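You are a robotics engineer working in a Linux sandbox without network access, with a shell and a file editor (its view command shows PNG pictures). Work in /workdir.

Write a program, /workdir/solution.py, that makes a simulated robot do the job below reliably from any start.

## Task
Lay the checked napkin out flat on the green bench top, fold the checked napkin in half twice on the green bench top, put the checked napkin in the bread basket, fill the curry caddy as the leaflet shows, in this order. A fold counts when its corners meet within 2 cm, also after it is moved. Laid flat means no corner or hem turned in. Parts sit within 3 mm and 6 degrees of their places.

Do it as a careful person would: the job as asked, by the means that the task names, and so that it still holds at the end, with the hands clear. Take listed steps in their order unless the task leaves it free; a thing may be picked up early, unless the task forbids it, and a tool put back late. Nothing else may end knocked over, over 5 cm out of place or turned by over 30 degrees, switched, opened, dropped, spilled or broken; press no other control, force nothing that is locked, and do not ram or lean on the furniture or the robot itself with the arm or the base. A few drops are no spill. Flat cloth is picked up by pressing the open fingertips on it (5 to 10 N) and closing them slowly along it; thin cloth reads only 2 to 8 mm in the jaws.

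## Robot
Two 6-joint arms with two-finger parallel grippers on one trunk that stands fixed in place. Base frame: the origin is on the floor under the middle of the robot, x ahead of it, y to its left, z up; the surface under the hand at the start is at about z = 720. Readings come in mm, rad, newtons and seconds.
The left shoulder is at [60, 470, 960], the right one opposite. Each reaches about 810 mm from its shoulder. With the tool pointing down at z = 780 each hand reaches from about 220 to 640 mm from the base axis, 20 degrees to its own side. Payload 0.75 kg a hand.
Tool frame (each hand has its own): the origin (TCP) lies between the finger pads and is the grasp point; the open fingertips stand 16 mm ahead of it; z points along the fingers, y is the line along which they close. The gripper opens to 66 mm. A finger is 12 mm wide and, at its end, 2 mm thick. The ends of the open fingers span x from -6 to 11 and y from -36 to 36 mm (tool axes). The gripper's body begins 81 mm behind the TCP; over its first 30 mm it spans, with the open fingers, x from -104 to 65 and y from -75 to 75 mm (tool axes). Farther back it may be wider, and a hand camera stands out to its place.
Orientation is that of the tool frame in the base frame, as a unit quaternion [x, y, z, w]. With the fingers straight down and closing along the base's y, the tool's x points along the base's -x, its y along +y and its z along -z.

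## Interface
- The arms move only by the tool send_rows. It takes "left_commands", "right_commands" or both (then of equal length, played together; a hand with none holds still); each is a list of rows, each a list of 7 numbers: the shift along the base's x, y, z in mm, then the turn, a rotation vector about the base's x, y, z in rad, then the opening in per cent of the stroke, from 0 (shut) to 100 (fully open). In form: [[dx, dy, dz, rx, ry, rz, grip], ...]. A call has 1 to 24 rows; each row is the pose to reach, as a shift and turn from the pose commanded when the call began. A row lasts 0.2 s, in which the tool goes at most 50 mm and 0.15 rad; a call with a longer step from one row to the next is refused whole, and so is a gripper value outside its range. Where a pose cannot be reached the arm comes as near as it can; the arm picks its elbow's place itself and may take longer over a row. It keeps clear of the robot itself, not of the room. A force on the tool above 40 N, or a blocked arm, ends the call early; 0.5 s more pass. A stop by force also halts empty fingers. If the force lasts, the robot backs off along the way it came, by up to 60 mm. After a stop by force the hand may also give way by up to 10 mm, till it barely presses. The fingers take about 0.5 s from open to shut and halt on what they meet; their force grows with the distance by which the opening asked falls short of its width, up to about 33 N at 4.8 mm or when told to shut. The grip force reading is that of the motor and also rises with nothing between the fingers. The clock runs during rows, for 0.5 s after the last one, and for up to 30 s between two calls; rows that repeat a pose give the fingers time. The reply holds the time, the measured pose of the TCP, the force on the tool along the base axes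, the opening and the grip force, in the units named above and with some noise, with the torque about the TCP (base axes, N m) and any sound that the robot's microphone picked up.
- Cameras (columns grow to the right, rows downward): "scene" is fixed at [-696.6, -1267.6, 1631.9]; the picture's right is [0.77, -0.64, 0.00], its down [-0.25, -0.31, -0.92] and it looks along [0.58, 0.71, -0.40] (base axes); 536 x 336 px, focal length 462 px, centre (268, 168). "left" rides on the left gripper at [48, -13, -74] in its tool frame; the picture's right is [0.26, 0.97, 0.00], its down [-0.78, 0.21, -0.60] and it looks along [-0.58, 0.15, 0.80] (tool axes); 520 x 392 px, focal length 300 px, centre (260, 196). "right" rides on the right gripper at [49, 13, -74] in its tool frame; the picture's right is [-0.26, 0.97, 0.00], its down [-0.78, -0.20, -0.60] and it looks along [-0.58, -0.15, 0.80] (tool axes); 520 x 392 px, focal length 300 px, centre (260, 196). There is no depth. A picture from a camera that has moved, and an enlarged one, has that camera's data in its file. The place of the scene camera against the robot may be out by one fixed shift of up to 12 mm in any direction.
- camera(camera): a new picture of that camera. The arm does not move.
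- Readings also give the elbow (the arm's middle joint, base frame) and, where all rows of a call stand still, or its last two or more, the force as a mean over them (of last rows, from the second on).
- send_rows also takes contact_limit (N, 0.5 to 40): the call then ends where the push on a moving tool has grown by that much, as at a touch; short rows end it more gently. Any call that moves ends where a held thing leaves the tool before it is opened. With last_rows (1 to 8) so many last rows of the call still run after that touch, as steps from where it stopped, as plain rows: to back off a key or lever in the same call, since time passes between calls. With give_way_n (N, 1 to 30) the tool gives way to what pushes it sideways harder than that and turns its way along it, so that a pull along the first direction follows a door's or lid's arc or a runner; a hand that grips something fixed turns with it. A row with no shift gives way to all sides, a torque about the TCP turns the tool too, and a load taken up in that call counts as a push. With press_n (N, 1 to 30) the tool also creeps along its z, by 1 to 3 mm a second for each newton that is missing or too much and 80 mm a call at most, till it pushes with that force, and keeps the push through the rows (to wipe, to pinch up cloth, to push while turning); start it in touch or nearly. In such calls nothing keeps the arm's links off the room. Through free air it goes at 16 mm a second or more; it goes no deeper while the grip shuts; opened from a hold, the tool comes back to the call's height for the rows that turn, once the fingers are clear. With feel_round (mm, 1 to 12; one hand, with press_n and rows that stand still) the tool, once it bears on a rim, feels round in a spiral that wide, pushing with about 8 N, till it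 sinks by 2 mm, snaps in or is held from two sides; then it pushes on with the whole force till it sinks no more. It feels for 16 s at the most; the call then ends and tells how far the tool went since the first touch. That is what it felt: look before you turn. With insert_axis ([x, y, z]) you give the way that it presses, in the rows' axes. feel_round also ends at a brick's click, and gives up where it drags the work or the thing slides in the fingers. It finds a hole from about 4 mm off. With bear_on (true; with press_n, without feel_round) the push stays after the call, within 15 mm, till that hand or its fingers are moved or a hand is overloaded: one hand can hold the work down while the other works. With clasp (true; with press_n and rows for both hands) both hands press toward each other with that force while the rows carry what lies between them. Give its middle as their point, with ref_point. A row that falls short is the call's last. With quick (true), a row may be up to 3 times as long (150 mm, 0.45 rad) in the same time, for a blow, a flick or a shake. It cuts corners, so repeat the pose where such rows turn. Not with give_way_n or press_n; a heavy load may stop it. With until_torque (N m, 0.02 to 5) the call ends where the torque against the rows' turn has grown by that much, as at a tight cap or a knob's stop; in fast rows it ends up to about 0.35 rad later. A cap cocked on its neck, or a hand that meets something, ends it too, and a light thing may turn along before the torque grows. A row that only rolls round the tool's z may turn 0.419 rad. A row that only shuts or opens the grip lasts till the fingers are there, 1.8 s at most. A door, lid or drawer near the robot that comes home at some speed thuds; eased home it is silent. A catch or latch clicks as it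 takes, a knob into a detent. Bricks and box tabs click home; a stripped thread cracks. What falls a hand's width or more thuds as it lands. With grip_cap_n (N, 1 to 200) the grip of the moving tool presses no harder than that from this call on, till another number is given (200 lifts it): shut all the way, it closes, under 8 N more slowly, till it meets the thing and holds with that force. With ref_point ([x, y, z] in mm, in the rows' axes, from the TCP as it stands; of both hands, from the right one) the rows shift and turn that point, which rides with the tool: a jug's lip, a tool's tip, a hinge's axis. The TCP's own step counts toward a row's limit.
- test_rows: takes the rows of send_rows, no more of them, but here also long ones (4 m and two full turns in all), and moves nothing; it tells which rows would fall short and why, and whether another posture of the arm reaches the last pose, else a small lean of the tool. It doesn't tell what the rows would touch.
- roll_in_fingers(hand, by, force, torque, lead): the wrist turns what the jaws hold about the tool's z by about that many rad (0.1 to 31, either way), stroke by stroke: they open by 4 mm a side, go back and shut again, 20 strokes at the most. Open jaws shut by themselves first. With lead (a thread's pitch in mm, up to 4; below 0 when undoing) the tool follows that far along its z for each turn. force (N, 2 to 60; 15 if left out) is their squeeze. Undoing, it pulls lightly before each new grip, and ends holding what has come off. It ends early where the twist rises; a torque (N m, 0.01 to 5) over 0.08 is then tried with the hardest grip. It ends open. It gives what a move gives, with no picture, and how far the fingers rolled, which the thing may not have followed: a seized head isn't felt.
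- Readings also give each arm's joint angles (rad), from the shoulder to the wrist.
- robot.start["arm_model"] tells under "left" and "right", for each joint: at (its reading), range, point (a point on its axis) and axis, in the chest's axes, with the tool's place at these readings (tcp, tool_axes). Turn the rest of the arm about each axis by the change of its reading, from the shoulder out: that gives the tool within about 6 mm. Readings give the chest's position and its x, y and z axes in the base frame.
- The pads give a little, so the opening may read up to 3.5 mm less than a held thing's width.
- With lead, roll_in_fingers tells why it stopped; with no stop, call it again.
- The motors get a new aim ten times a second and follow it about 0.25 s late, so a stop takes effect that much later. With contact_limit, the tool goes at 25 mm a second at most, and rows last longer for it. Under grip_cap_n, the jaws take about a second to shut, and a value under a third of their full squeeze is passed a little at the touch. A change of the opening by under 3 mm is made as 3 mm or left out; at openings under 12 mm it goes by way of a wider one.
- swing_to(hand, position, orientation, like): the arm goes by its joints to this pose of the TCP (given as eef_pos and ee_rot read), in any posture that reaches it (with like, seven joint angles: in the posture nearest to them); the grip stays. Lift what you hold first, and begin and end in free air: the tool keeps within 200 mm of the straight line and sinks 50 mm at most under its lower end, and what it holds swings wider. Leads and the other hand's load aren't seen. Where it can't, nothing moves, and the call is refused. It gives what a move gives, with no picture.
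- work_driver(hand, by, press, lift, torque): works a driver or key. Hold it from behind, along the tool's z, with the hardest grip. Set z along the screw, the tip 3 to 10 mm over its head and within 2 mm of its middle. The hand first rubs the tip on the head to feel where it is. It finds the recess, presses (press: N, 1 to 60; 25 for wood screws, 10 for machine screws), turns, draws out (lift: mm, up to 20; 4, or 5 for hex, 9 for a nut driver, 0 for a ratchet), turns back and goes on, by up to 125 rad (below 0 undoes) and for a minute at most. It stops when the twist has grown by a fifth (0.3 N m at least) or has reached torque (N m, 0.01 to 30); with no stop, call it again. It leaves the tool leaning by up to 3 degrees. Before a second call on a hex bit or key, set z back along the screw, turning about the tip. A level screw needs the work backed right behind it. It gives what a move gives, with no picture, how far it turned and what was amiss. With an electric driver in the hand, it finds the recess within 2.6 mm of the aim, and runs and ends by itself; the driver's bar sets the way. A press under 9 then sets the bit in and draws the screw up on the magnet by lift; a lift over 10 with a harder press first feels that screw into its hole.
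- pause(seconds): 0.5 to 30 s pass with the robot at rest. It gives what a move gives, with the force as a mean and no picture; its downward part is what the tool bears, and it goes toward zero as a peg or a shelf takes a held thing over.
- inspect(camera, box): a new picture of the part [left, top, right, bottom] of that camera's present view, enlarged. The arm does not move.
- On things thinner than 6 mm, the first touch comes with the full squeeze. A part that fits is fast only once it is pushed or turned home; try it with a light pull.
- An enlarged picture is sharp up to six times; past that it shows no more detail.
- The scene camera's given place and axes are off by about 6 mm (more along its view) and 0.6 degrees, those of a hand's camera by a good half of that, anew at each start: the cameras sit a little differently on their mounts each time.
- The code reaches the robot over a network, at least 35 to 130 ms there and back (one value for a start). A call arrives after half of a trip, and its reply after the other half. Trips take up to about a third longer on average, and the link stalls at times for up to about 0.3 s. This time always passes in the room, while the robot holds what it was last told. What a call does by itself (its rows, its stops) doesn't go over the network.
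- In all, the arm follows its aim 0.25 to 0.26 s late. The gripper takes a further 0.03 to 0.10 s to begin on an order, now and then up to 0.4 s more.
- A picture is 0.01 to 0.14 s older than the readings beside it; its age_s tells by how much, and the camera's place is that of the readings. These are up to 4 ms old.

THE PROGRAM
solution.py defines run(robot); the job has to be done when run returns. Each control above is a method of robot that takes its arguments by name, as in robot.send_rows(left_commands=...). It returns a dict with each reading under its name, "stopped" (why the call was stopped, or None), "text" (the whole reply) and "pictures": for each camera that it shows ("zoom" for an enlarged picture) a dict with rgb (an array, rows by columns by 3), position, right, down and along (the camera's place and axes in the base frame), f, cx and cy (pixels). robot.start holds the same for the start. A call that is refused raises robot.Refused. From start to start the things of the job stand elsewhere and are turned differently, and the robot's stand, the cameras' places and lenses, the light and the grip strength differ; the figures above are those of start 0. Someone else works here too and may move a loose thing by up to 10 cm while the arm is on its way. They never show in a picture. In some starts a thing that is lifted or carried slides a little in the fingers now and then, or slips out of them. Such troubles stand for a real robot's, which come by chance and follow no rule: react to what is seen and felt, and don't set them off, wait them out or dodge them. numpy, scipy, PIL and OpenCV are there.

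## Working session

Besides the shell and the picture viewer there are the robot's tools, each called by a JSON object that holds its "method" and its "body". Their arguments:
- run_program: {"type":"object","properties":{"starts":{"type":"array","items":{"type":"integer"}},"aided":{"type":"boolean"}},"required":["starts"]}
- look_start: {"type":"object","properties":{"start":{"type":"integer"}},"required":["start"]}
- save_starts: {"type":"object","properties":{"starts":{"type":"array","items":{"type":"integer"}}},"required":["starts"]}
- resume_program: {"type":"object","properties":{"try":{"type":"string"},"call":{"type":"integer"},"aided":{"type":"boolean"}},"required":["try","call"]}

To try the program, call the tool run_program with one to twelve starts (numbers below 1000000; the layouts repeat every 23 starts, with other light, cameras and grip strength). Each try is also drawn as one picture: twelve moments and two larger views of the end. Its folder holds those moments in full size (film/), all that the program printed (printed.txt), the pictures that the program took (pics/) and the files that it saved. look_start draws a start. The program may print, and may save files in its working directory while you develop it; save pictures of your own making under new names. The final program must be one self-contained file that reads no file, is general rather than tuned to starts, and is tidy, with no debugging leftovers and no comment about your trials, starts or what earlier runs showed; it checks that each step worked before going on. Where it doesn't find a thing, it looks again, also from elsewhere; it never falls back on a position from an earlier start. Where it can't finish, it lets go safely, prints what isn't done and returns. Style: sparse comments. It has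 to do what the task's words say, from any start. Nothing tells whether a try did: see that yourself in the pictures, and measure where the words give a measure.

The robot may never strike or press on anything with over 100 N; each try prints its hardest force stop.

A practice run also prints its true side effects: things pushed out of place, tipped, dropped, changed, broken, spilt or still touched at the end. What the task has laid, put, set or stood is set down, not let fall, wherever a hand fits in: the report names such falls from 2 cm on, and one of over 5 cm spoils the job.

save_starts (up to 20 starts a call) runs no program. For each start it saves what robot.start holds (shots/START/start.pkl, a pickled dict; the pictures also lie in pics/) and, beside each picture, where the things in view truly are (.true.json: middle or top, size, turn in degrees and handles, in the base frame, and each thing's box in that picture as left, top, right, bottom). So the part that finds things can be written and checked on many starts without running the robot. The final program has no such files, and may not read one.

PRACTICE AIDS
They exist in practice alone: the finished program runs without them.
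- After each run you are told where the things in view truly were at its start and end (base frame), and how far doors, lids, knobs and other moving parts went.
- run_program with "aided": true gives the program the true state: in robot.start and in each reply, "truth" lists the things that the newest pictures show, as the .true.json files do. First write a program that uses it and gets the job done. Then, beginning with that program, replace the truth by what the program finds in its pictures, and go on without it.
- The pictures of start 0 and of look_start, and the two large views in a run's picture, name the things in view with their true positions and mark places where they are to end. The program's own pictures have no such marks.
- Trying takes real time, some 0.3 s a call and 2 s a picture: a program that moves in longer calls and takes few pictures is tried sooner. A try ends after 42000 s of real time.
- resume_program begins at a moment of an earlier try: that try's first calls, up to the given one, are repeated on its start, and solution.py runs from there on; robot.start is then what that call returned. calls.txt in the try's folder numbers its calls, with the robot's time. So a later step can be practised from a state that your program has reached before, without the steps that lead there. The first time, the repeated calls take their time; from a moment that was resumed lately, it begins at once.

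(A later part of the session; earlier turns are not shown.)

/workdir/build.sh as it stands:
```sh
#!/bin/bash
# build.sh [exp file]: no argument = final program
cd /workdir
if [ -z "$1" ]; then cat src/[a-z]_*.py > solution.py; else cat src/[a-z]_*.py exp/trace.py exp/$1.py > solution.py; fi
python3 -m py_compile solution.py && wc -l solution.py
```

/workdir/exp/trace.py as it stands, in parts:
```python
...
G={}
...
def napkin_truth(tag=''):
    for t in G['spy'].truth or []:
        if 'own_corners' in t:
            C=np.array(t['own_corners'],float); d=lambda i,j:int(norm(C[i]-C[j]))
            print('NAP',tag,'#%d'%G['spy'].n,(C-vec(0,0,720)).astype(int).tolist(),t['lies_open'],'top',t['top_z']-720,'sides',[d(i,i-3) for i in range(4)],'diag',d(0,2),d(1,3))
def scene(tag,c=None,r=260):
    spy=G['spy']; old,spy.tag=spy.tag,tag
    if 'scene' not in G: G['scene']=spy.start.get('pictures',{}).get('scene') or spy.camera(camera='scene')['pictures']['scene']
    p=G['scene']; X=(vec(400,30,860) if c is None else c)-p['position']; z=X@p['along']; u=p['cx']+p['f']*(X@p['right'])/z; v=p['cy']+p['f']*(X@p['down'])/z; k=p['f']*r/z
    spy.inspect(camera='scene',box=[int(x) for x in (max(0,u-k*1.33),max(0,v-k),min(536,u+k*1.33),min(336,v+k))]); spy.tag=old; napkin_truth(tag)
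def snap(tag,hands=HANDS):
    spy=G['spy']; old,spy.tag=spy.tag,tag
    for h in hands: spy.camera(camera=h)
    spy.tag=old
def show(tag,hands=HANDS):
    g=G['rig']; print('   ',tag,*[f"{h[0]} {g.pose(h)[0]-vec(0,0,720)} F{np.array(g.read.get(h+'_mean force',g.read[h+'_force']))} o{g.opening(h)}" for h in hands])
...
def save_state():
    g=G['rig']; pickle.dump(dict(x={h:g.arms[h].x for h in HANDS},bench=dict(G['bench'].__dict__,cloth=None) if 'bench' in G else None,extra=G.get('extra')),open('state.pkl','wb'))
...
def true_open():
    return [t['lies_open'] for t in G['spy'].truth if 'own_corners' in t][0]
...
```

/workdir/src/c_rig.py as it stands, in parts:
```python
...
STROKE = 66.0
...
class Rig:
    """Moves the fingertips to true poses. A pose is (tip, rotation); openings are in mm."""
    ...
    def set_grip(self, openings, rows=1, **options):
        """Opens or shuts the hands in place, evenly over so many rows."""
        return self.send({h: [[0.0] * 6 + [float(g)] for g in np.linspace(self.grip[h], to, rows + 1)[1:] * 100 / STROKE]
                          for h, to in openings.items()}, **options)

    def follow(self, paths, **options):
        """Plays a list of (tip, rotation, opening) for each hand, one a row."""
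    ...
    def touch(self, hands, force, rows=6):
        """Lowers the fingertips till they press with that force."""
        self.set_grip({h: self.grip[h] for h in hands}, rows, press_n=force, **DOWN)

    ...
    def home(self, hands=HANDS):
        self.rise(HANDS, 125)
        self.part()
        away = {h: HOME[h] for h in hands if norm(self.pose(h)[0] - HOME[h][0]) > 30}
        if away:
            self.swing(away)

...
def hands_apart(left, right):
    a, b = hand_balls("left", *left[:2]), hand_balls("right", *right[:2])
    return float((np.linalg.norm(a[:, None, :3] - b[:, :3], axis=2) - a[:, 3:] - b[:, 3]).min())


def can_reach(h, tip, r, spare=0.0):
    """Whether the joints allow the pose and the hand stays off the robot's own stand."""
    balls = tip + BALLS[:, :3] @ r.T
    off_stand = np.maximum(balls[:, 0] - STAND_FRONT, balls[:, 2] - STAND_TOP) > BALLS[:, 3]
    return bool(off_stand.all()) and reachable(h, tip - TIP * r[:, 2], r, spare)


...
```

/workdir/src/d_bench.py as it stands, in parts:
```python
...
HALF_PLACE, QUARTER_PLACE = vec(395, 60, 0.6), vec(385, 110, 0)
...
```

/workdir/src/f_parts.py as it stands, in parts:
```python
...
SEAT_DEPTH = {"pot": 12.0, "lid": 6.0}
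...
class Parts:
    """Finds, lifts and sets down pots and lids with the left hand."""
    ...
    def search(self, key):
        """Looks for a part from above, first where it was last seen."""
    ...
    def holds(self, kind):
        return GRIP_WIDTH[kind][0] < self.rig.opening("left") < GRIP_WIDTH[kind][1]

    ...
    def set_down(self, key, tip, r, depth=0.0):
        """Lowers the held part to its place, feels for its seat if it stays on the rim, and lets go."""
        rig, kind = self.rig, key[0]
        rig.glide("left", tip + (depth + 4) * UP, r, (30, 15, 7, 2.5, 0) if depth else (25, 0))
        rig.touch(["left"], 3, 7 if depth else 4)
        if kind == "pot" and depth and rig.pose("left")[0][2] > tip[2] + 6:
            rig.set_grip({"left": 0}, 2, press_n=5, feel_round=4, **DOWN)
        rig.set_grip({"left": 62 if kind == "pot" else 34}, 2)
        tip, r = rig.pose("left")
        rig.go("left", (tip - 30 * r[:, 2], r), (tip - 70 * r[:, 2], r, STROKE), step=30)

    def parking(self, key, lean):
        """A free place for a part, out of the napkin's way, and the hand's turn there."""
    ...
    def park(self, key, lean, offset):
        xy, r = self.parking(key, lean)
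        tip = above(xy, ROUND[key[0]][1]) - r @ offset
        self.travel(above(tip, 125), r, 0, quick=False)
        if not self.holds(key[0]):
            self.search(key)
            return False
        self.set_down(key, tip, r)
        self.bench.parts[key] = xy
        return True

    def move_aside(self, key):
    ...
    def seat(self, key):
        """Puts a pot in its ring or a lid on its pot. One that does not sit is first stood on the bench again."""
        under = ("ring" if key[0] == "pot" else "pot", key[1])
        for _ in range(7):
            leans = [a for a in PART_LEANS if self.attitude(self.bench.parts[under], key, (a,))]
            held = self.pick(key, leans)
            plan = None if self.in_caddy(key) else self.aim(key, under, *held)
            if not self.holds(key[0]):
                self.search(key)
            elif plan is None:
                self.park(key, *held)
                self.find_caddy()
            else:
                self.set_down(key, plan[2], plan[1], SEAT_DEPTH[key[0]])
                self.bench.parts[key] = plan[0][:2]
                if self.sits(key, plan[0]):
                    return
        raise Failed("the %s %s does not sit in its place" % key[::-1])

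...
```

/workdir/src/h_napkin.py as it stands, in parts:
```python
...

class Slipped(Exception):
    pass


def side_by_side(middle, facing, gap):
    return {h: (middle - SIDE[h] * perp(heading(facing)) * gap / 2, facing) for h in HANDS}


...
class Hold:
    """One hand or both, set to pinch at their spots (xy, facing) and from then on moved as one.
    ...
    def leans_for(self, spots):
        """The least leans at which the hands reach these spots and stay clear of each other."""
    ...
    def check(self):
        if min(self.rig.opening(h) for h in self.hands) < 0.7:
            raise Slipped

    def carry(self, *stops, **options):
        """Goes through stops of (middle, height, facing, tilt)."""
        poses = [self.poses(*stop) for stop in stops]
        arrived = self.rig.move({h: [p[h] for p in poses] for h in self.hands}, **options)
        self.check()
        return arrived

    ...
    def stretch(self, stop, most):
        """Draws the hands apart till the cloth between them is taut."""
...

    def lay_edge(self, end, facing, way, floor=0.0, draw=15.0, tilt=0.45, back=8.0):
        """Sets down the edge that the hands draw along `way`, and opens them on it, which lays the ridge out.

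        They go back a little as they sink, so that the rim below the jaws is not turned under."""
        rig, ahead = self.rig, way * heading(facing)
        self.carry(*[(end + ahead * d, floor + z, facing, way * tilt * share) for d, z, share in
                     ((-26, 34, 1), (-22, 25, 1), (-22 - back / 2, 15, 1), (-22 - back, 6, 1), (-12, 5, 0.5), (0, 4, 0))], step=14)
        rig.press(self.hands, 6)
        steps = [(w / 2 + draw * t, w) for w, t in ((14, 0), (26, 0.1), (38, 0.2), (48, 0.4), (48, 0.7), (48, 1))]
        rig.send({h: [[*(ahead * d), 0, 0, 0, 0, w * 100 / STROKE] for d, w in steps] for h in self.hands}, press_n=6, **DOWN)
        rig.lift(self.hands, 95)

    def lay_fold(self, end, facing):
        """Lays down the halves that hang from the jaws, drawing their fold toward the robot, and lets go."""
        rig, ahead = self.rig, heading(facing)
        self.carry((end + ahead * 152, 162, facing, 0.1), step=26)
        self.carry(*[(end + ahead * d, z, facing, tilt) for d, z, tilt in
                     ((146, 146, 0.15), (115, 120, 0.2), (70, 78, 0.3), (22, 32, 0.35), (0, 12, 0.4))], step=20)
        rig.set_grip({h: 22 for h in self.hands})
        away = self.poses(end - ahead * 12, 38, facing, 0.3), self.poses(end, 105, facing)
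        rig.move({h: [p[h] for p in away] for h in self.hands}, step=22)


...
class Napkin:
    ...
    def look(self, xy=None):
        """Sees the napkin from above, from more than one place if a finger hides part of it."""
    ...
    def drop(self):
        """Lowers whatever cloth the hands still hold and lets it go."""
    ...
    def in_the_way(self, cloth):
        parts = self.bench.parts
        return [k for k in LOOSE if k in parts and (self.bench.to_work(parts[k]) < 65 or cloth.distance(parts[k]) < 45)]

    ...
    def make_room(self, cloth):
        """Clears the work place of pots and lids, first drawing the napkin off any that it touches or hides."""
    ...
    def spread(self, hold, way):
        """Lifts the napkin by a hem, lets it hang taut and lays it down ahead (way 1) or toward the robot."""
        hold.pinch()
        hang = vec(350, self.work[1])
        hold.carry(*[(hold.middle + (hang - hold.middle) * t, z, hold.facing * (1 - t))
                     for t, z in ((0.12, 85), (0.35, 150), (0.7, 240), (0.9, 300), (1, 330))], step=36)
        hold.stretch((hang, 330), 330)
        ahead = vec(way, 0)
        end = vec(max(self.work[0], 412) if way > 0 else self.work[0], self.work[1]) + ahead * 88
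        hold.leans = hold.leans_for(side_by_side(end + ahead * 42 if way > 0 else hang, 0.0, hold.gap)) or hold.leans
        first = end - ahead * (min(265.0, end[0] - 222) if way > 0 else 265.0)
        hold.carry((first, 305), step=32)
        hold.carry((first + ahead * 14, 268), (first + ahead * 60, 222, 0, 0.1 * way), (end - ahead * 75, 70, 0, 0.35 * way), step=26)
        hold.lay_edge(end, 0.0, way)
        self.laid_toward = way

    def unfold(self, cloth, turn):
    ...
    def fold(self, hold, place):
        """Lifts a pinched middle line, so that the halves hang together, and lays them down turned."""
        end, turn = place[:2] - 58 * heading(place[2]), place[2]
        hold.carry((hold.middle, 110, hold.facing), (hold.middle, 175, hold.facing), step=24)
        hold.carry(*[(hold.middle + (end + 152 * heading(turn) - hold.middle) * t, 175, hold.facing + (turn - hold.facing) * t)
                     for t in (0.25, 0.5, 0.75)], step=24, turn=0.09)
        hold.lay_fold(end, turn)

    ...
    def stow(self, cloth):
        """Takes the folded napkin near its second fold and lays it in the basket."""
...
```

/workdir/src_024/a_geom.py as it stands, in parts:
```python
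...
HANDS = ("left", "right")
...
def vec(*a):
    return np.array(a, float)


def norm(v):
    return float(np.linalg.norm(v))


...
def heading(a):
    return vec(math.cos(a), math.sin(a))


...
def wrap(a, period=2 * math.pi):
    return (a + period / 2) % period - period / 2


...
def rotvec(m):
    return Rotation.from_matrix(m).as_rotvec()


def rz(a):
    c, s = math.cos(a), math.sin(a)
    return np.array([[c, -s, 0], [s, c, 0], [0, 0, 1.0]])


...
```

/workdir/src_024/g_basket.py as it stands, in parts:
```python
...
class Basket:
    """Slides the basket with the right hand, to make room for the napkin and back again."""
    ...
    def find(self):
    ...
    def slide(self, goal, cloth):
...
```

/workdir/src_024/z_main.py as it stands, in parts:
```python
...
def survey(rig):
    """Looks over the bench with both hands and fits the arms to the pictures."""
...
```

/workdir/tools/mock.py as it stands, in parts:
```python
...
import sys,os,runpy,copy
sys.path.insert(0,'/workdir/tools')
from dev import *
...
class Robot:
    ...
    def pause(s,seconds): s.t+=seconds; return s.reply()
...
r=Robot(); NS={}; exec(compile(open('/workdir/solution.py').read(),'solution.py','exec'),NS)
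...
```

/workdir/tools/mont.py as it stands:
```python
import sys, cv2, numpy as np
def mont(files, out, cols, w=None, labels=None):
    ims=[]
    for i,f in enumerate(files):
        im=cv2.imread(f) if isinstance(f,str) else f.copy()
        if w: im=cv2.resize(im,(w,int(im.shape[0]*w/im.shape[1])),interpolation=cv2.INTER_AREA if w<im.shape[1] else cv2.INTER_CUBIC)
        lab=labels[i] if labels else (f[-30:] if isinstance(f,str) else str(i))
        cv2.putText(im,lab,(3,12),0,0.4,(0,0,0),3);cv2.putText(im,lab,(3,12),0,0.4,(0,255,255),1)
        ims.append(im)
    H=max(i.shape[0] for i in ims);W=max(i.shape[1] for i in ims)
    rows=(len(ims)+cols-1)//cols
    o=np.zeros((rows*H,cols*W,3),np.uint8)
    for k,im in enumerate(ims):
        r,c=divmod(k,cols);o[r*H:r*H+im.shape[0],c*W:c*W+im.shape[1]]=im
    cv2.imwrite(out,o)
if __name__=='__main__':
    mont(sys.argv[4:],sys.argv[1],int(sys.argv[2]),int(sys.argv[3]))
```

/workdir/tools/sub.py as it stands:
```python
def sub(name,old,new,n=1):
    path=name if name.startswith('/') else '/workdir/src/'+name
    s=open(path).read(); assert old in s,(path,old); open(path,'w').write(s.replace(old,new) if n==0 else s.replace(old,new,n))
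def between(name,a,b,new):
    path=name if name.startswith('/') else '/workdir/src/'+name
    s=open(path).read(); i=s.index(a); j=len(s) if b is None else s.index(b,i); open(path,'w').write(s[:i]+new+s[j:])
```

```bash
cd /workdir && cp -r src src_030 && cat > /tmp/e.py <<'EOF'
import sys; sys.path.insert(0,'/workdir/tools')
from sub import *
between('h_napkin.py','    def lay_edge(','        rig.press(self.hands, 6)','''    def fling(self, end, facing, way, path):
        """Swings the hanging cloth out and comes down while it trails, so that its free end cannot fold under."""
        stops = [(end - way * heading(facing) * d, z, facing, way * tilt) for d, z, tilt in path]
        self.carry(stops[0], step=24)
        self.rig.robot.pause(seconds=1.5)
        self.check()
        poses = [self.poses(*stop) for stop in stops[1:]]
        self.rig.follow({h: [(*p[h], 0) for p in poses] for h in self.hands}, quick=True)
        self.check()

    def lay_edge(self, end, facing, way, floor=0.0, draw=15.0, tilt=0.6):
        """Sets down the edge that the hands draw along `way`, and opens them on it, which lays the ridge out."""
        rig, ahead = self.rig, way * heading(facing)
        self.carry(*[(end - ahead * d, floor + z, facing, way * tilt * share) for d, z, share in
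                     ((55, 30, 1), (25, 13, 0.9), (0, 4, 0))], step=18)
''')
between('h_napkin.py','        self.carry((end + ahead * 152, 162','        rig.set_grip({h: 22','''        self.fling(end, facing, -1, FOLD_FLING)
        self.carry(*[(end + ahead * d, z, facing, tilt) for d, z, tilt in ((45, 42, 0.3), (20, 26, 0.35), (0, 12, 0.4))], step=20)
''')
sub('h_napkin.py','''

class Slipped''','''# a row each: how far the hands are short of their goal, their height and their tilt
SPREAD_FLING = ((0, 340, 0), (118, 330, 0), (243, 345, 0), (243, 280, 0), (218, 145, 0), (128, 78, 0.2), (88, 62, 0.4))
FOLD_FLING = ((15, 197, 0), (144, 203, 0), (158, 148, -0.1), (118, 65, -0.2), (60, 56, -0.25))


class Slipped''')
between('h_napkin.py','        hang = vec(350, self.work[1])','        self.laid_toward = way','''        end = vec(max(self.work[0], 412) if way > 0 else self.work[0], self.work[1]) + vec(88 * way, 0)
        hang = vec(np.clip(end[0], 330, 440), end[1])
        hold.carry(*[(hold.middle + (hang - hold.middle) * t, z, hold.facing * (1 - t))
                     for t, z in ((0.12, 85), (0.35, 150), (0.7, 240), (0.9, 300), (1, 335))], step=36)
        hold.stretch((hang, 335), 330)
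        hold.leans = hold.leans_for(side_by_side(end + vec(42, 0) if way > 0 else hang, 0.0, hold.gap)) or hold.leans
        hold.fling(end, 0.0, way, SPREAD_FLING)
        hold.lay_edge(end, 0.0, way)
''')
between('h_napkin.py','        hold.carry((hold.middle, 110, hold.facing), (hold.middle, 175','        hold.lay_fold(end, turn)','''        hold.carry((hold.middle, 110, hold.facing), (hold.middle, 180, hold.facing), step=24)
        hold.carry(*[(hold.middle + (end + 15 * heading(turn) - hold.middle) * t, 190, hold.facing + (turn - hold.facing) * t)
                     for t in (0.25, 0.5, 0.75)], step=24, turn=0.09)
''')
# set_down checks the hold
between('f_parts.py','        rig.touch(["left"], 3, 7','        if kind == "pot" and depth and','''        if not self.holds(kind):
            rig.set_grip({"left": STROKE})
            self.search(key)
            return False
        rig.touch(["left"], 3, 7 if depth else 4)
''')
sub('f_parts.py','''(tip - 70 * r[:, 2], r, STROKE), step=30)
''','''(tip - 70 * r[:, 2], r, STROKE), step=30)
        return True
''')
sub('f_parts.py','''        self.set_down(key, tip, r)
        self.bench.parts[key] = xy
        return True
''','''        self.bench.parts[key] = xy
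        return self.set_down(key, tip, r)
''')
sub('f_parts.py','''            else:
                self.set_down(key, plan[2], plan[1], SEAT_DEPTH[key[0]])
                self.bench''','''            elif self.set_down(key, plan[2], plan[1], SEAT_DEPTH[key[0]]):
                self.bench''')
EOF
python3 /tmp/e.py && cat > exp/t8.py <<'EOF'
_le=Hold.lay_edge
def le(self,end,facing,way,**k):
    if not k: print('     VARIANT',{'v':0},'way',way)
    _le(self,end,facing,way,**k)
Hold.lay_edge=le
_fl=Hold.fling
def fl(self,end,facing,way,path):
    _fl(self,end,facing,way,path); show('flung'); snap('flung'); napkin_truth('flung')
    if path is FOLD_FLING: scene('flung',vec(400,80,740),170)
Hold.fling=fl
_press=Rig.press
def press(self,hands,force):
    if force==6: snap('low',hands)
    _press(self,hands,force)
Rig.press=press
def body(rig):
    G['bench']=bench=survey(rig); print('survey t=%.0f'%G['spy'].t,len(bench.parts),bench.front,bench.work,bench.basket); save_state()
    parts=Parts(rig,bench); basket=Basket(rig,bench); nap=Napkin(rig,bench,parts,basket)
    G['limit']=430
    cloth=nap.look(); basket.make_room(nap.work,cloth); cloth=nap.make_room(cloth); save_state()
    for turn in range(12):
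        if true_open()>.965 or G['spy'].t>(290 if true_open()>.93 else 380): break
        G['turn']=turn
        try: nap.unfold(cloth,turn)
        except Slipped: nap.drop()
        cloth=nap.look()
    if true_open()<.93: return
    if nap.in_the_way(cloth): cloth=nap.make_room(cloth)
    for f in (nap.first_fold,nap.second_fold):
        print('BASE',G['spy'].n); f(cloth); cloth=nap.look()
    if not cloth.area<.32: return
    start=basket.find(); basket.slide(vec(370,-125,start[2]-wrap(start[2],math.pi/2)+.25),cloth); print('BASE3',G['spy'].n); save_state()
    nap.stow(cloth); rig.home(); basket.find(); napkin_truth('end')
EOF
./build.sh t8 && cat tools/mock.py | head -80
```

```text
1753 solution.py
# dry run of solution.py against a kinematic stand-in (catches crashes, refusals, unreachable rows)
import sys,os,runpy,copy
sys.path.insert(0,'/workdir/tools')
from dev import *
S=int(sys.argv[1]); d=f'/tmp/mock_start{S}'; os.makedirs(d,exist_ok=True); os.chdir(d)
L=pickle.load(open(f'/workdir/runs/006_start{S}/log.pkl','rb')); cal=pickle.load(open('/workdir/cal006.pkl','rb'))[S]
arms={h:Arm(h) for h in HANDS}
for h in HANDS: arms[h].x=cal[h]
srcs=[(View(arms[p['cam']],p),p) for p in L if p['cam']!='scene' and p['f']<301]
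class Robot:
    class Refused(Exception): pass
    def __init__(s):
        s.start=pickle.load(open(f'/workdir/shots/{S}/start.pkl','rb'))
        s.truth=copy.deepcopy(L[-1]['truth']); T={}
        for p in L:
            for t in p['truth'] or []: T[t['name']]=copy.deepcopy(t)
        s.truth=list(T.values()); s.start['truth']=s.truth
        s.cmd={h:(np.array(s.start[h+'_eef_pos'],float),tool(0)) for h in HANDS}; s.g={h:66. for h in HANDS}; s.t=0; s.shut=0; s.cap=0; s.w=46
        if os.environ.get('FLAT'):
            for t in s.truth:
                if 'own_corners' in t: t['own_corners']=[[590,-128,721],[269,-121,721],[270,207,721],[584,189,721]]
    def reply(s,text=''):
        r=dict(time_s=s.t,stopped=None,text=text,truth=s.truth,pictures={})
        for h in HANDS:
            r.update({h+'_eef_pos':list(s.cmd[h][0]),h+'_ee_rot':list(Rotation.from_matrix(s.cmd[h][1]).as_quat()),h+'_force':[0,0,0],h+'_mean force':[0,0,0],h+'_moment':[0,0,0],h+'_opening':max(s.width(h),s.g[h]),h+'_grasp_force':33.})
        return r
    def width(s,h): return 2. if not s.cap or s.cap>100 else 8. if h=='right' else s.w
    def send_rows(s,**k):
        s.cap=k.get('grip_cap_n',s.cap)
        if k.get('grip_cap_n')==30: s.w=46. if s.g['left']>50 else 13.
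        for h in HANDS:
            rows=k.get(h+'_commands')
            if rows is None: continue
            R=np.array(rows,float); assert 1<=len(R)<=24 and R.shape[1]==7 and np.isfinite(R).all()
            D=np.diff(np.vstack([np.zeros(6),R[:,:6]]),axis=0); m=3 if k.get('quick') else 1
            assert np.linalg.norm(D[:,:3],axis=1).max()<=50*m and np.linalg.norm(D[:,3:],axis=1).max()<=.15*m+.002 and R[:,6].min()>=0 and R[:,6].max()<=100,R
            p0,r0=s.cmd[h]
            for row in R:
                p,r=p0+row[:3],rot(row[3:6])@r0
                q=ik(h,p,r)
                if (q<LOW+.02).any() or (q>HIGH-.02).any() or q[2]<.33 or q[4]<.2: print('MOCK near limit',h,p,ik(h,p,r),NS['STACK'][-2:],[f.name for f in __import__('traceback').extract_stack()[-9:-4]],file=sys.stderr)
            if k.get('press_n'): p=p.copy(); p[2]=736
            s.cmd[h]=p,r; s.g[h]=R[-1,6]*.66; n=len(R)
        s.t+=n*.2+.5
        return s.reply()
    def pause(s,seconds): s.t+=seconds; return s.reply()
    def camera(s,camera): return s.inspect(camera,None)
    def inspect(s,camera,box):
        if camera=='scene': return dict(pictures={'scene':s.start['pictures']['scene']},truth=s.truth,stopped=None,text='')
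        h=camera; p,r=s.cmd[h]; m=arms[h].mount; c=r@m[1]
        z=1 if box is None else 520/(box[2]-box[0]); b=box or [0,0]
        pic=dict(position=p+r@m[0],right=c[:,0],down=c[:,1],along=c[:,2],f=300.2*z,cx=(260-b[0])*z,cy=(196-b[1])*z,rgb=np.zeros((392,520,3),np.uint8))
        v=View(arms[h],pic); uv=np.dstack(np.meshgrid(np.arange(520.),np.arange(392.))); xy=v.onto(uv,8)
        w,q=min(srcs,key=lambda a:norm(a[0].p-v.p)+600*norm(a[0].r[:,2]-v.r[:,2]) if norm(a[0].p-v.p)<30 else 1000+norm(a[0].onto(vec(260,150))-xy[150,260])-a[0].p[2]*.7+900)
        pic['rgb']=np.asarray(q['rgb']) if norm(w.p-v.p)<25 and box is None else sample(np.asarray(q['rgb']),w.pixels(xy,8)).astype(np.uint8)
        return dict(pictures={h if box is None else 'zoom':pic},truth=s.truth,stopped=None,text='')
r=Robot(); NS={}; exec(compile(open('/workdir/solution.py').read(),'solution.py','exec'),NS)
def tolerant(cls,name):
    f=getattr(NS[cls],name)
    def w(*a,**k):
        try: return f(*a,**k)
        except NS['Failed'] as e: print('MOCK ignores',e)
    setattr(NS[cls],name,w)
for c in (('Basket','slide'),('Parts','seat'),('Parts','move_aside'))[:3]: tolerant(*c)
ST=dict(rect=(vec(425,35),0.02,(330,330)) if os.environ.get('FLAT') else None)
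def setrect(c,t,size):
    ST['rect']=(c,t,size); a,b=heading(t)*size[0]/2,perp(heading(t))*size[1]/2
    for q in r.truth:
        if 'own_corners' in q: q['own_corners']=[[*p,721] for p in (c+a-b,c-a-b,c-a+b,c+a+b)]; q['lies_open']=size[0]*size[1]/330**2
class Fake:
    def __init__(s):
        g=np.dstack(np.meshgrid(np.arange(0,900.),np.arange(-600,700.))); c,t,size=ST['rect']; u=(g-c)@rz(t)[:2,:2]+np.array(size)/2
        s.m=((u>0)&(u<size)).all(2); s.a=s.m*(.2+.45*(((u-5)%35.4)<17.7).sum(2)); s.free=np.ones(s.m.shape)
    def pixels(s,xy,h=0): return np.asarray(xy)-(0,-600)
    def onto(s,uv,h=0): return uv+(0,-600)
    def mask(s,k): return s.m
_ci=NS['Cloth'].__init__
NS['Cloth'].__init__=lambda s,views,*a,**k:_ci(s,[Fake()] if ST['rect'] else views,*a,**k)
_lf,_le=NS['Hold'].lay_fold,NS['Hold'].lay_edge
def lf(s,end,f,*a,**k): _lf(s,end,f,*a,**k); setrect(end+58*heading(f),f,(165,330 if s.gap>150 else 165))
```

```bash
cd /workdir && (python3 tools/mock.py 3 2>&1 | tail -20; tail -40 /tmp/mock_start3/log.txt | cut -c1-220)
```

```text
EXCEPTION
mock time 430.19999999999897
   park #442-448 t=407 ((lid yellow) 0 [ 1.6 -0.   5.4]) -> True
  move_aside #433-448 t=407 ((lid yellow)) -> None
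  look #448-452 t=410 () -> Cloth(0.22)
NAP look #452 [[296, 25, 3], [348, -69, 1], [495, -57, 1], [352, 89, 1]] 0.22 top 80.0 sides [107, 147, 204, 85] diag 215 158
     seen [[342, 111], [325, -74], [496, -39], [431, 110]] box [181.3 186.7] gaps [59.  12.5  7.2 43.8]
 make_room #257-452 t=410 (Cloth(0.22)) -> Cloth(0.22)
    touch l [378.9  99.3   1. ] F[0 0 0] o60.0 r [341.7 -41.5   5. ] F[0 0 0] o60.0
     spots {left:([382.2  88.5] -0.14) right:([347.4 -32.4] 0.19)} leans {left:0.45 right:0.45} floor {left:-3.08 right:0.96}
    up l [388.6  90.7  59.7] F[0 0 0] o2.0 r [349.4 -31.5  65.5] F[0 0 0] o2.0
NAP up #461 [[296, 25, 3], [348, -69, 1], [495, -57, 1], [352, 89, 1]] 0.22 top 80.0 sides [107, 147, 204, 85] diag 215 158
     gap 327
NAP hang #465 [[296, 25, 3], [348, -69, 1], [495, -57, 1], [352, 89, 1]] 0.22 top 80.0 sides [107, 147, 204, 85] diag 215 158
 spread #452-466 t=430 (_ -1.00) -> EXC
Traceback (most recent call last):
  File "solution.py", line 1694, in run
    try: body(rig)
         ~~~~^^^^^
  File "solution.py", line 1744, in body
    try: nap.unfold(cloth,turn)
         ~~~~~~~~~~^^^^^^^^^^^^
  File "solution.py", line 1554, in unfold
    self.spread(*plan)
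    ~~~~~~~~~~~^^^^^^^
  File "solution.py", line 1660, in w
    try: r=f(self,*a,**k); return r
           ~^^^^^^^^^^^^^
  File "solution.py", line 1545, in spread
    hold.fling(end, 0.0, way, SPREAD_FLING)
    ~~~~~~~~~~^^^^^^^^^^^^^^^^^^^^^^^^^^^^^
  File "solution.py", line 1728, in fl
    _fl(self,end,facing,way,path); show('flung'); snap('flung'); napkin_truth('flung')
    ~~~^^^^^^^^^^^^^^^^^^^^^^^^^^
  File "solution.py", line 1392, in fling
    self.rig.robot.pause(seconds=1.5)
    ~~~~~~~~~~~~~~~~~~~~^^^^^^^^^^^^^
  File "solution.py", line 1636, in call
    if s.t>G.get('limit',1e9): G['limit']=1e9; raise TimeUp
                                               ^^^^^^^^^^^^
TimeUp
END t=430 real 29
```

```bash
cd /workdir && (FLAT=1 python3 tools/mock.py 8 2>&1 | tail -20; tail -42 /tmp/mock_start8/log.txt | cut -c1-200); cat > /tmp/t.py <<'EOF'
import sys; sys.path.insert(0,'/workdir/tools')
from dev import *
np.set_printoptions(precision=2,suppress=True,linewidth=200)
def tl(h,P): 
    z=P[1][:,2]; return math.atan2(z[0],-z[2])
for way,end in ((-1,vec(310,20)),(-1,vec(347,20)),(1,vec(500,20)),(1,vec(523,20))):
  for gap in (130,260):
    hang=vec(np.clip(end[0],330,440),20)
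    H=Hold(None,side_by_side(end+vec(42,0) if way>0 else hang,0,gap))
    if not H.leans: print('none',way,gap); H=Hold(None,side_by_side(hang,0,gap))
    P=[H.poses(end-way*vec(d,0),z,0,way*t) for d,z,t in SPREAD_FLING]
    print(way,end,gap,H.leans)
    for h in HANDS:
        print('  ',h,'tilt',np.array([tl(h,p[h]) for p in P]),'ok',[int(can_reach(h,*p[h])) for p in P],'step',np.array([norm(a[h][0]-16*a[h][1][:,2]-b[h][0]+16*b[h][1][:,2]) for a,b in zip(P,P[1:])]).round(),np.array([norm(rotvec(a[h][1]@b[h][1].T)) for a,b in zip(P,P[1:])]))
    print('   apart',[int(hands_apart(*p.values())) for p in P])
for place,gap,turned in ((HALF_PLACE,240,()),(QUARTER_PLACE,100,['left'])):
    end,turn=place[:2]-58*heading(place[2]),place[2]
    H=Hold(None,side_by_side(vec(410,20) if gap>150 else HALF_PLACE[:2],0 if gap>150 else .6-math.pi/2,gap),turned)
    P=[H.poses(end+heading(turn)*d,z,turn,-t) for d,z,t in FOLD_FLING]; print(H.leans)
    for h in HANDS:
        print('  ',h,'tilt',np.array([tl(h,(0,rz(-turn)@p[h][1])) for p in P]),'ok',[int(can_reach(h,*p[h])) for p in P],'step',np.array([norm(a[h][0]-16*a[h][1][:,2]-b[h][0]+16*b[h][1][:,2]) for a,b in zip(P,P[1:])]).round(),np.array([norm(rotvec(a[h][1]@b[h][1].T)) for a,b in zip(P,P[1:])]))
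    print('   apart',[int(hands_apart(*p.values())) for p in P])
EOF
python3 /tmp/t.py
```

```text
EXCEPTION
mock time 430.59999999999934
     seen [[303, 29], [465, 27], [467, 191], [305, 193]] box [164. 166.] gaps [3. 3. 3. 3.]
 find #420-422 t=404 () -> [ 388.6 -243.1    0. ]
  find #422-424 t=405 () -> [ 388.5 -246.8    0. ]
  find #430-433 t=416 () -> [ 388.9 -247.2    0. ]
  find #439-442 t=426 () -> [ 388.8 -247.2    0. ]
 slide #422-446 t=431 ([ 370.  -125.     0.2] Cloth(0.25)) -> EXC
Traceback (most recent call last):
  File "solution.py", line 1694, in run
    try: body(rig)
         ~~~~^^^^^
  File "solution.py", line 1752, in body
    start=basket.find(); basket.slide(vec(370,-125,start[2]-wrap(start[2],math.pi/2)+.25),cloth); print('BASE3',G['spy'].n); save_state()
                         ~~~~~~~~~~~~^^^^^^^^^^^^^^^^^^^^^^^^^^^^^^^^^^^^^^^^^^^^^^^^^^^^^^^^^^^
  File "/workdir/tools/mock.py", line 87, in sl
    def sl(s,goal,*a,**k): _sl(s,goal,*a,**k); s.bench.basket=goal
                           ~~~^^^^^^^^^^^^^^^
  File "/workdir/tools/mock.py", line 61, in w
    try: return f(*a,**k)
                ~^^^^^^^^
  File "solution.py", line 1660, in w
    try: r=f(self,*a,**k); return r
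           ~^^^^^^^^^^^^^
  File "solution.py", line 1241, in slide
    rig.go("right", *[pose(start + (goal - start) * t, 15) for t in (0.25, 0.5, 0.75, 1, 1)], step=20)
    ~~~~~~^^^^^^^^^^^^^^^^^^^^^^^^^^^^^^^^^^^^^^^^^^^^^^^^^^^^^^^^^^^^^^^^^^^^^^^^^^^^^^^^^^^^^^^^^^^^
  File "solution.py", line 615, in go
    return self.move({h: poses}, **options)
           ~~~~~~~~~^^^^^^^^^^^^^^^^^^^^^^^
  File "solution.py", line 612, in move
    return self.follow(paths, **options)
           ~~~~~~~~~~~^^^^^^^^^^^^^^^^^^
  File "solution.py", line 578, in follow
    if not self.send(rows, **options):
           ~~~~~~~~~^^^^^^^^^^^^^^^^^
  File "solution.py", line 547, in send
    self.read = self.robot.send_rows(**{h + "_commands": r for h, r in rows.items()}, **options)
                ~~~~~~~~~~~~~~~~~~~~^^^^^^^^^^^^^^^^^^^^^^^^^^^^^^^^^^^^^^^^^^^^^^^^^^^^^^^^^^^^
  File "solution.py", line 1636, in call
    if s.t>G.get('limit',1e9): G['limit']=1e9; raise TimeUp
                                               ^^^^^^^^^^^^
TimeUp
END t=431 real 34
-1 [310.  20.] 130 {'left': np.float64(0.3999999999999999), 'right': np.float64(0.3999999999999999)}
   left tilt [ 0.   0.   0.4  0.2  0.  -0.2 -0.4] ok [1, 1, 1, 1, 1, 1, 1] step [118. 120.  64. 137. 110.  41.] [0.  0.4 0.2 0.2 0.2 0.2]
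   right tilt [ 0.    0.    0.5   0.35  0.   -0.2  -0.4 ] ok [1, 1, 1, 1, 1, 1, 1] step [118. 119.  64. 136. 110.  41.] [0.   0.5  0.15 0.35 0.2  0.2 ]
   apart [23, 23, 24, 26, 23, 23, 23]
-1 [310.  20.] 260 {'left': np.float64(-5.551115123125783e-17), 'right': np.float64(-5.551115123125783e-17)}
   left tilt [ 0.    0.    0.45  0.3   0.   -0.2  -0.4 ] ok [1, 1, 1, 1, 1, 1, 1] step [118. 119.  64. 136. 110.  41.] [0.   0.45 0.15 0.3  0.2  0.2 ]
   right tilt [ 0.    0.05  0.6   0.4   0.05 -0.2  -0.4 ] ok [1, 1, 1, 1, 1, 1, 1] step [118. 117.  64. 135. 109.  41.] [0.05 0.55 0.2  0.35 0.25 0.2 ]
   apart [48, 48, 49, 48, 48, 48, 48]
-1 [347.  20.] 130 {'left': np.float64(0.3999999999999999), 'right': np.float64(0.3999999999999999)}
   left tilt [ 0.    0.    0.55  0.4   0.05 -0.2  -0.4 ] ok [1, 1, 1, 1, 1, 1, 1] step [118. 118.  64. 135. 109.  41.] [0.   0.55 0.15 0.35 0.25 0.2 ]
   right tilt [ 0.    0.1   0.65  0.5   0.15 -0.2  -0.4 ] ok [1, 1, 1, 1, 1, 1, 1] step [117. 118.  64. 135. 108.  41.] [0.1  0.55 0.15 0.35 0.35 0.2 ]
   apart [23, 24, 24, 24, 24, 23, 23]
-1 [347.  20.] 260 {'left': np.float64(-5.551115123125783e-17), 'right': np.float64(-5.551115123125783e-17)}
   left tilt [ 0.    0.05  0.6   0.45  0.1  -0.2  -0.4 ] ok [1, 1, 1, 1, 1, 1, 1] step [118. 117.  64. 135. 109.  41.] [0.05 0.55 0.15 0.35 0.3  0.2 ]
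   right tilt [ 0.    0.2   0.7   0.55  0.25 -0.2  -0.4 ] ok [1, 1, 1, 1, 1, 1, 1] step [115. 118.  64. 135. 106.  41.] [0.2  0.5  0.15 0.3  0.45 0.2 ]
   apart [48, 49, 48, 48, 49, 48, 48]
none 1 130
1 [500.  20.] 130 {'left': np.float64(0.3999999999999999), 'right': np.float64(0.3999999999999999)}
   left tilt [0.15 0.   0.   0.   0.   0.2  0.25] ok [1, 1, 1, 1, 1, 1, 1] step [116. 126.  65. 137. 110.  42.] [0.15 0.   0.   0.   0.2  0.05]
   right tilt [0.3 0.  0.  0.  0.  0.2 0.3] ok [1, 1, 1, 1, 1, 1, 1] step [114. 126.  65. 137. 110.  42.] [0.3 0.  0.  0.  0.2 0.1]
   apart [26, 23, 23, 23, 23, 23, 23]
1 [500.  20.] 260 {'left': np.float64(-5.551115123125783e-17), 'right': np.float64(0.1999999999999999)}
   left tilt [0.25 0.   0.   0.   0.   0.2  0.4 ] ok [1, 1, 1, 1, 1, 1, 1] step [114. 126.  65. 137. 110.  41.] [0.25 0.   0.   0.   0.2  0.2 ]
   right tilt [0.2 0.  0.  0.  0.  0.2 0.4] ok [1, 1, 1, 1, 1, 1, 1] step [115. 126.  65. 137. 110.  41.] [0.2 0.  0.  0.  0.2 0.2]
   apart [74, 74, 74, 74, 74, 74, 74]
none 1 130
1 [523.  20.] 130 {'left': np.float64(0.3999999999999999), 'right': np.float64(0.3999999999999999)}
   left tilt [0.25 0.   0.   0.   0.   0.2  0.3 ] ok [1, 1, 1, 1, 1, 1, 1] step [115. 126.  65. 137. 110.  42.] [0.25 0.   0.   0.   0.2  0.1 ]
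   right tilt [0.4  0.   0.   0.   0.   0.2  0.35] ok [1, 1, 1, 1, 1, 1, 1] step [113. 126.  65. 137. 110.  41.] [0.4  0.   0.   0.   0.2  0.15]
   apart [26, 23, 23, 23, 23, 23, 23]
1 [523.  20.] 260 {'left': np.float64(0.1499999999999999), 'right': np.float64(0.39999999999999986)}
   left tilt [0.25 0.   0.   0.   0.   0.2  0.4 ] ok [1, 1, 1, 1, 1, 1, 1] step [114. 126.  65. 137. 110.  41.] [0.25 0.   0.   0.   0.2  0.2 ]
   right tilt [0.15 0.   0.   0.   0.   0.2  0.25] ok [1, 1, 1, 1, 1, 1, 1] step [116. 126.  65. 137. 110.  42.] [0.15 0.   0.   0.   0.2  0.05]
   apart [120, 119, 119, 119, 119, 119, 120]
{'left': np.float64(-5.551115123125783e-17), 'right': np.float64(-5.551115123125783e-17)}
   left tilt [0.   0.   0.1  0.2  0.25] ok [1, 1, 1, 1, 1] step [129.  56.  93.  59.] [0.   0.1  0.1  0.05]
   right tilt [0.   0.5  0.5  0.3  0.25] ok [1, 1, 1, 1, 1] step [121.  57.  90.  58.] [0.5  0.   0.2  0.05]
   apart [28, 29, 28, 28, 28]
{'left': np.float64(0.3999999999999999), 'right': np.float64(0.3499999999999999)}
   left tilt [0.  0.  0.1 0.2 0.2] ok [1, 1, 1, 1, 1] step [129.  56.  93.  59.] [0.  0.1 0.1 0. ]
   right tilt [0.   0.35 0.3  0.2  0.25] ok [1, 1, 1, 1, 1] step [124.  57.  91.  59.] [0.35 0.05 0.1  0.05]
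   apart [23, 22, 25, 23, 23]
```

```bash
cd /workdir && cat > /tmp/e.py <<'EOF'
import sys; sys.path.insert(0,'/workdir/tools')
from sub import *
between('h_napkin.py','SPREAD_FLING = ','\n\nclass Slipped','''SPREAD_FLING = ((0, 340, 0), (118, 330, -0.25), (243, 345, -0.4), (243, 280, -0.35), (218, 145, -0.1), (128, 78, 0.2), (88, 62, 0.4))
FOLD_FLING = ((15, 197, -0.15), (144, 203, -0.3), (158, 148, -0.3), (118, 65, -0.25), (60, 56, -0.25))
''')
EOF
python3 /tmp/e.py; ./build.sh t8; python3 /tmp/t.py | grep -v apart | cut -c1-170
```

```text
1753 solution.py
-1 [310.  20.] 130 {'left': np.float64(0.3999999999999999), 'right': np.float64(0.3999999999999999)}
   left tilt [ 0.    0.25  0.4   0.35  0.1  -0.2  -0.4 ] ok [1, 1, 1, 1, 1, 1, 1] step [115. 124.  65. 136. 109.  41.] [0.25 0.15 0.05 0.25 0.3  0.2 ]
   right tilt [ 0.    0.25  0.5   0.35  0.1  -0.2  -0.4 ] ok [1, 1, 1, 1, 1, 1, 1] step [115. 122.  64. 136. 109.  41.] [0.25 0.25 0.15 0.25 0.3  0.2 ]
-1 [310.  20.] 260 {'left': np.float64(-5.551115123125783e-17), 'right': np.float64(-5.551115123125783e-17)}
   left tilt [ 0.    0.25  0.45  0.35  0.1  -0.2  -0.4 ] ok [1, 1, 1, 1, 1, 1, 1] step [115. 123.  64. 136. 109.  41.] [0.25 0.2  0.1  0.25 0.3  0.2 ]
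   right tilt [ 0.    0.25  0.6   0.4   0.1  -0.2  -0.4 ] ok [1, 1, 1, 1, 1, 1, 1] step [115. 121.  64. 135. 109.  41.] [0.25 0.35 0.2  0.3  0.3  0.2 ]
-1 [347.  20.] 130 {'left': np.float64(0.3999999999999999), 'right': np.float64(0.3999999999999999)}
   left tilt [ 0.    0.25  0.55  0.4   0.1  -0.2  -0.4 ] ok [1, 1, 1, 1, 1, 1, 1] step [115. 122.  64. 136. 109.  41.] [0.25 0.3  0.15 0.3  0.3  0.2 ]
   right tilt [ 0.    0.25  0.65  0.5   0.15 -0.2  -0.4 ] ok [1, 1, 1, 1, 1, 1, 1] step [115. 120.  64. 135. 108.  41.] [0.25 0.4  0.15 0.35 0.35 0.2 ]
-1 [347.  20.] 260 {'left': np.float64(-5.551115123125783e-17), 'right': np.float64(-5.551115123125783e-17)}
   left tilt [ 0.    0.25  0.6   0.45  0.1  -0.2  -0.4 ] ok [1, 1, 1, 1, 1, 1, 1] step [115. 121.  64. 135. 109.  41.] [0.25 0.35 0.15 0.35 0.3  0.2 ]
   right tilt [ 0.    0.25  0.7   0.55  0.25 -0.2  -0.4 ] ok [1, 1, 1, 1, 1, 1, 1] step [115. 119.  64. 135. 106.  41.] [0.25 0.45 0.15 0.3  0.45 0.2 ]
none 1 130
1 [500.  20.] 130 {'left': np.float64(0.3999999999999999), 'right': np.float64(0.3999999999999999)}
   left tilt [ 0.15 -0.25 -0.4  -0.35 -0.1   0.2   0.25] ok [1, 1, 1, 1, 1, 1, 1] step [113. 124.  65. 136. 109.  42.] [0.4  0.15 0.05 0.25 0.3  0.05]
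   right tilt [ 0.3  -0.25 -0.4  -0.35 -0.1   0.2   0.3 ] ok [1, 1, 1, 1, 1, 1, 1] step [110. 124.  65. 136. 109.  42.] [0.55 0.15 0.05 0.25 0.3  0.1 ]
1 [500.  20.] 260 {'left': np.float64(-5.551115123125783e-17), 'right': np.float64(0.1999999999999999)}
   left tilt [ 0.25 -0.25 -0.4  -0.35 -0.1   0.2   0.4 ] ok [1, 1, 1, 1, 1, 1, 1] step [111. 124.  65. 136. 109.  41.] [0.5  0.15 0.05 0.25 0.3  0.2 ]
   right tilt [ 0.2  -0.25 -0.4  -0.35 -0.1   0.2   0.4 ] ok [1, 1, 1, 1, 1, 1, 1] step [111. 124.  65. 136. 109.  41.] [0.45 0.15 0.05 0.25 0.3  0.2 ]
none 1 130
1 [523.  20.] 130 {'left': np.float64(0.3999999999999999), 'right': np.float64(0.3999999999999999)}
   left tilt [ 0.25 -0.25 -0.4  -0.35 -0.1   0.2   0.3 ] ok [1, 1, 1, 1, 1, 1, 1] step [111. 124.  65. 136. 109.  42.] [0.5  0.15 0.05 0.25 0.3  0.1 ]
   right tilt [ 0.4  -0.25 -0.4  -0.35 -0.1   0.2   0.35] ok [1, 1, 1, 1, 1, 1, 1] step [109. 124.  65. 136. 109.  41.] [0.65 0.15 0.05 0.25 0.3  0.15]
1 [523.  20.] 260 {'left': np.float64(0.1499999999999999), 'right': np.float64(0.39999999999999986)}
   left tilt [ 0.25 -0.25 -0.4  -0.35 -0.1   0.2   0.4 ] ok [1, 1, 1, 1, 1, 1, 1] step [111. 124.  65. 136. 109.  41.] [0.5  0.15 0.05 0.25 0.3  0.2 ]
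   right tilt [ 0.15 -0.25 -0.4  -0.35 -0.1   0.2   0.25] ok [1, 1, 1, 1, 1, 1, 1] step [113. 124.  65. 136. 109.  42.] [0.4  0.15 0.05 0.25 0.3  0.05]
{'left': np.float64(-5.551115123125783e-17), 'right': np.float64(-5.551115123125783e-17)}
   left tilt [0.15 0.3  0.3  0.25 0.25] ok [1, 1, 1, 1, 1] step [127.  57.  92.  59.] [0.15 0.   0.05 0.  ]
   right tilt [0.15 0.5  0.5  0.3  0.25] ok [1, 1, 1, 1, 1] step [124.  57.  90.  58.] [0.35 0.   0.2  0.05]
{'left': np.float64(0.3999999999999999), 'right': np.float64(0.3499999999999999)}
   left tilt [0.15 0.3  0.3  0.25 0.2 ] ok [1, 1, 1, 1, 1] step [127.  57.  92.  58.] [0.15 0.   0.05 0.05]
   right tilt [0.15 0.35 0.3  0.25 0.25] ok [1, 1, 1, 1, 1] step [126.  57.  92.  59.] [0.2  0.05 0.05 0.  ]
```

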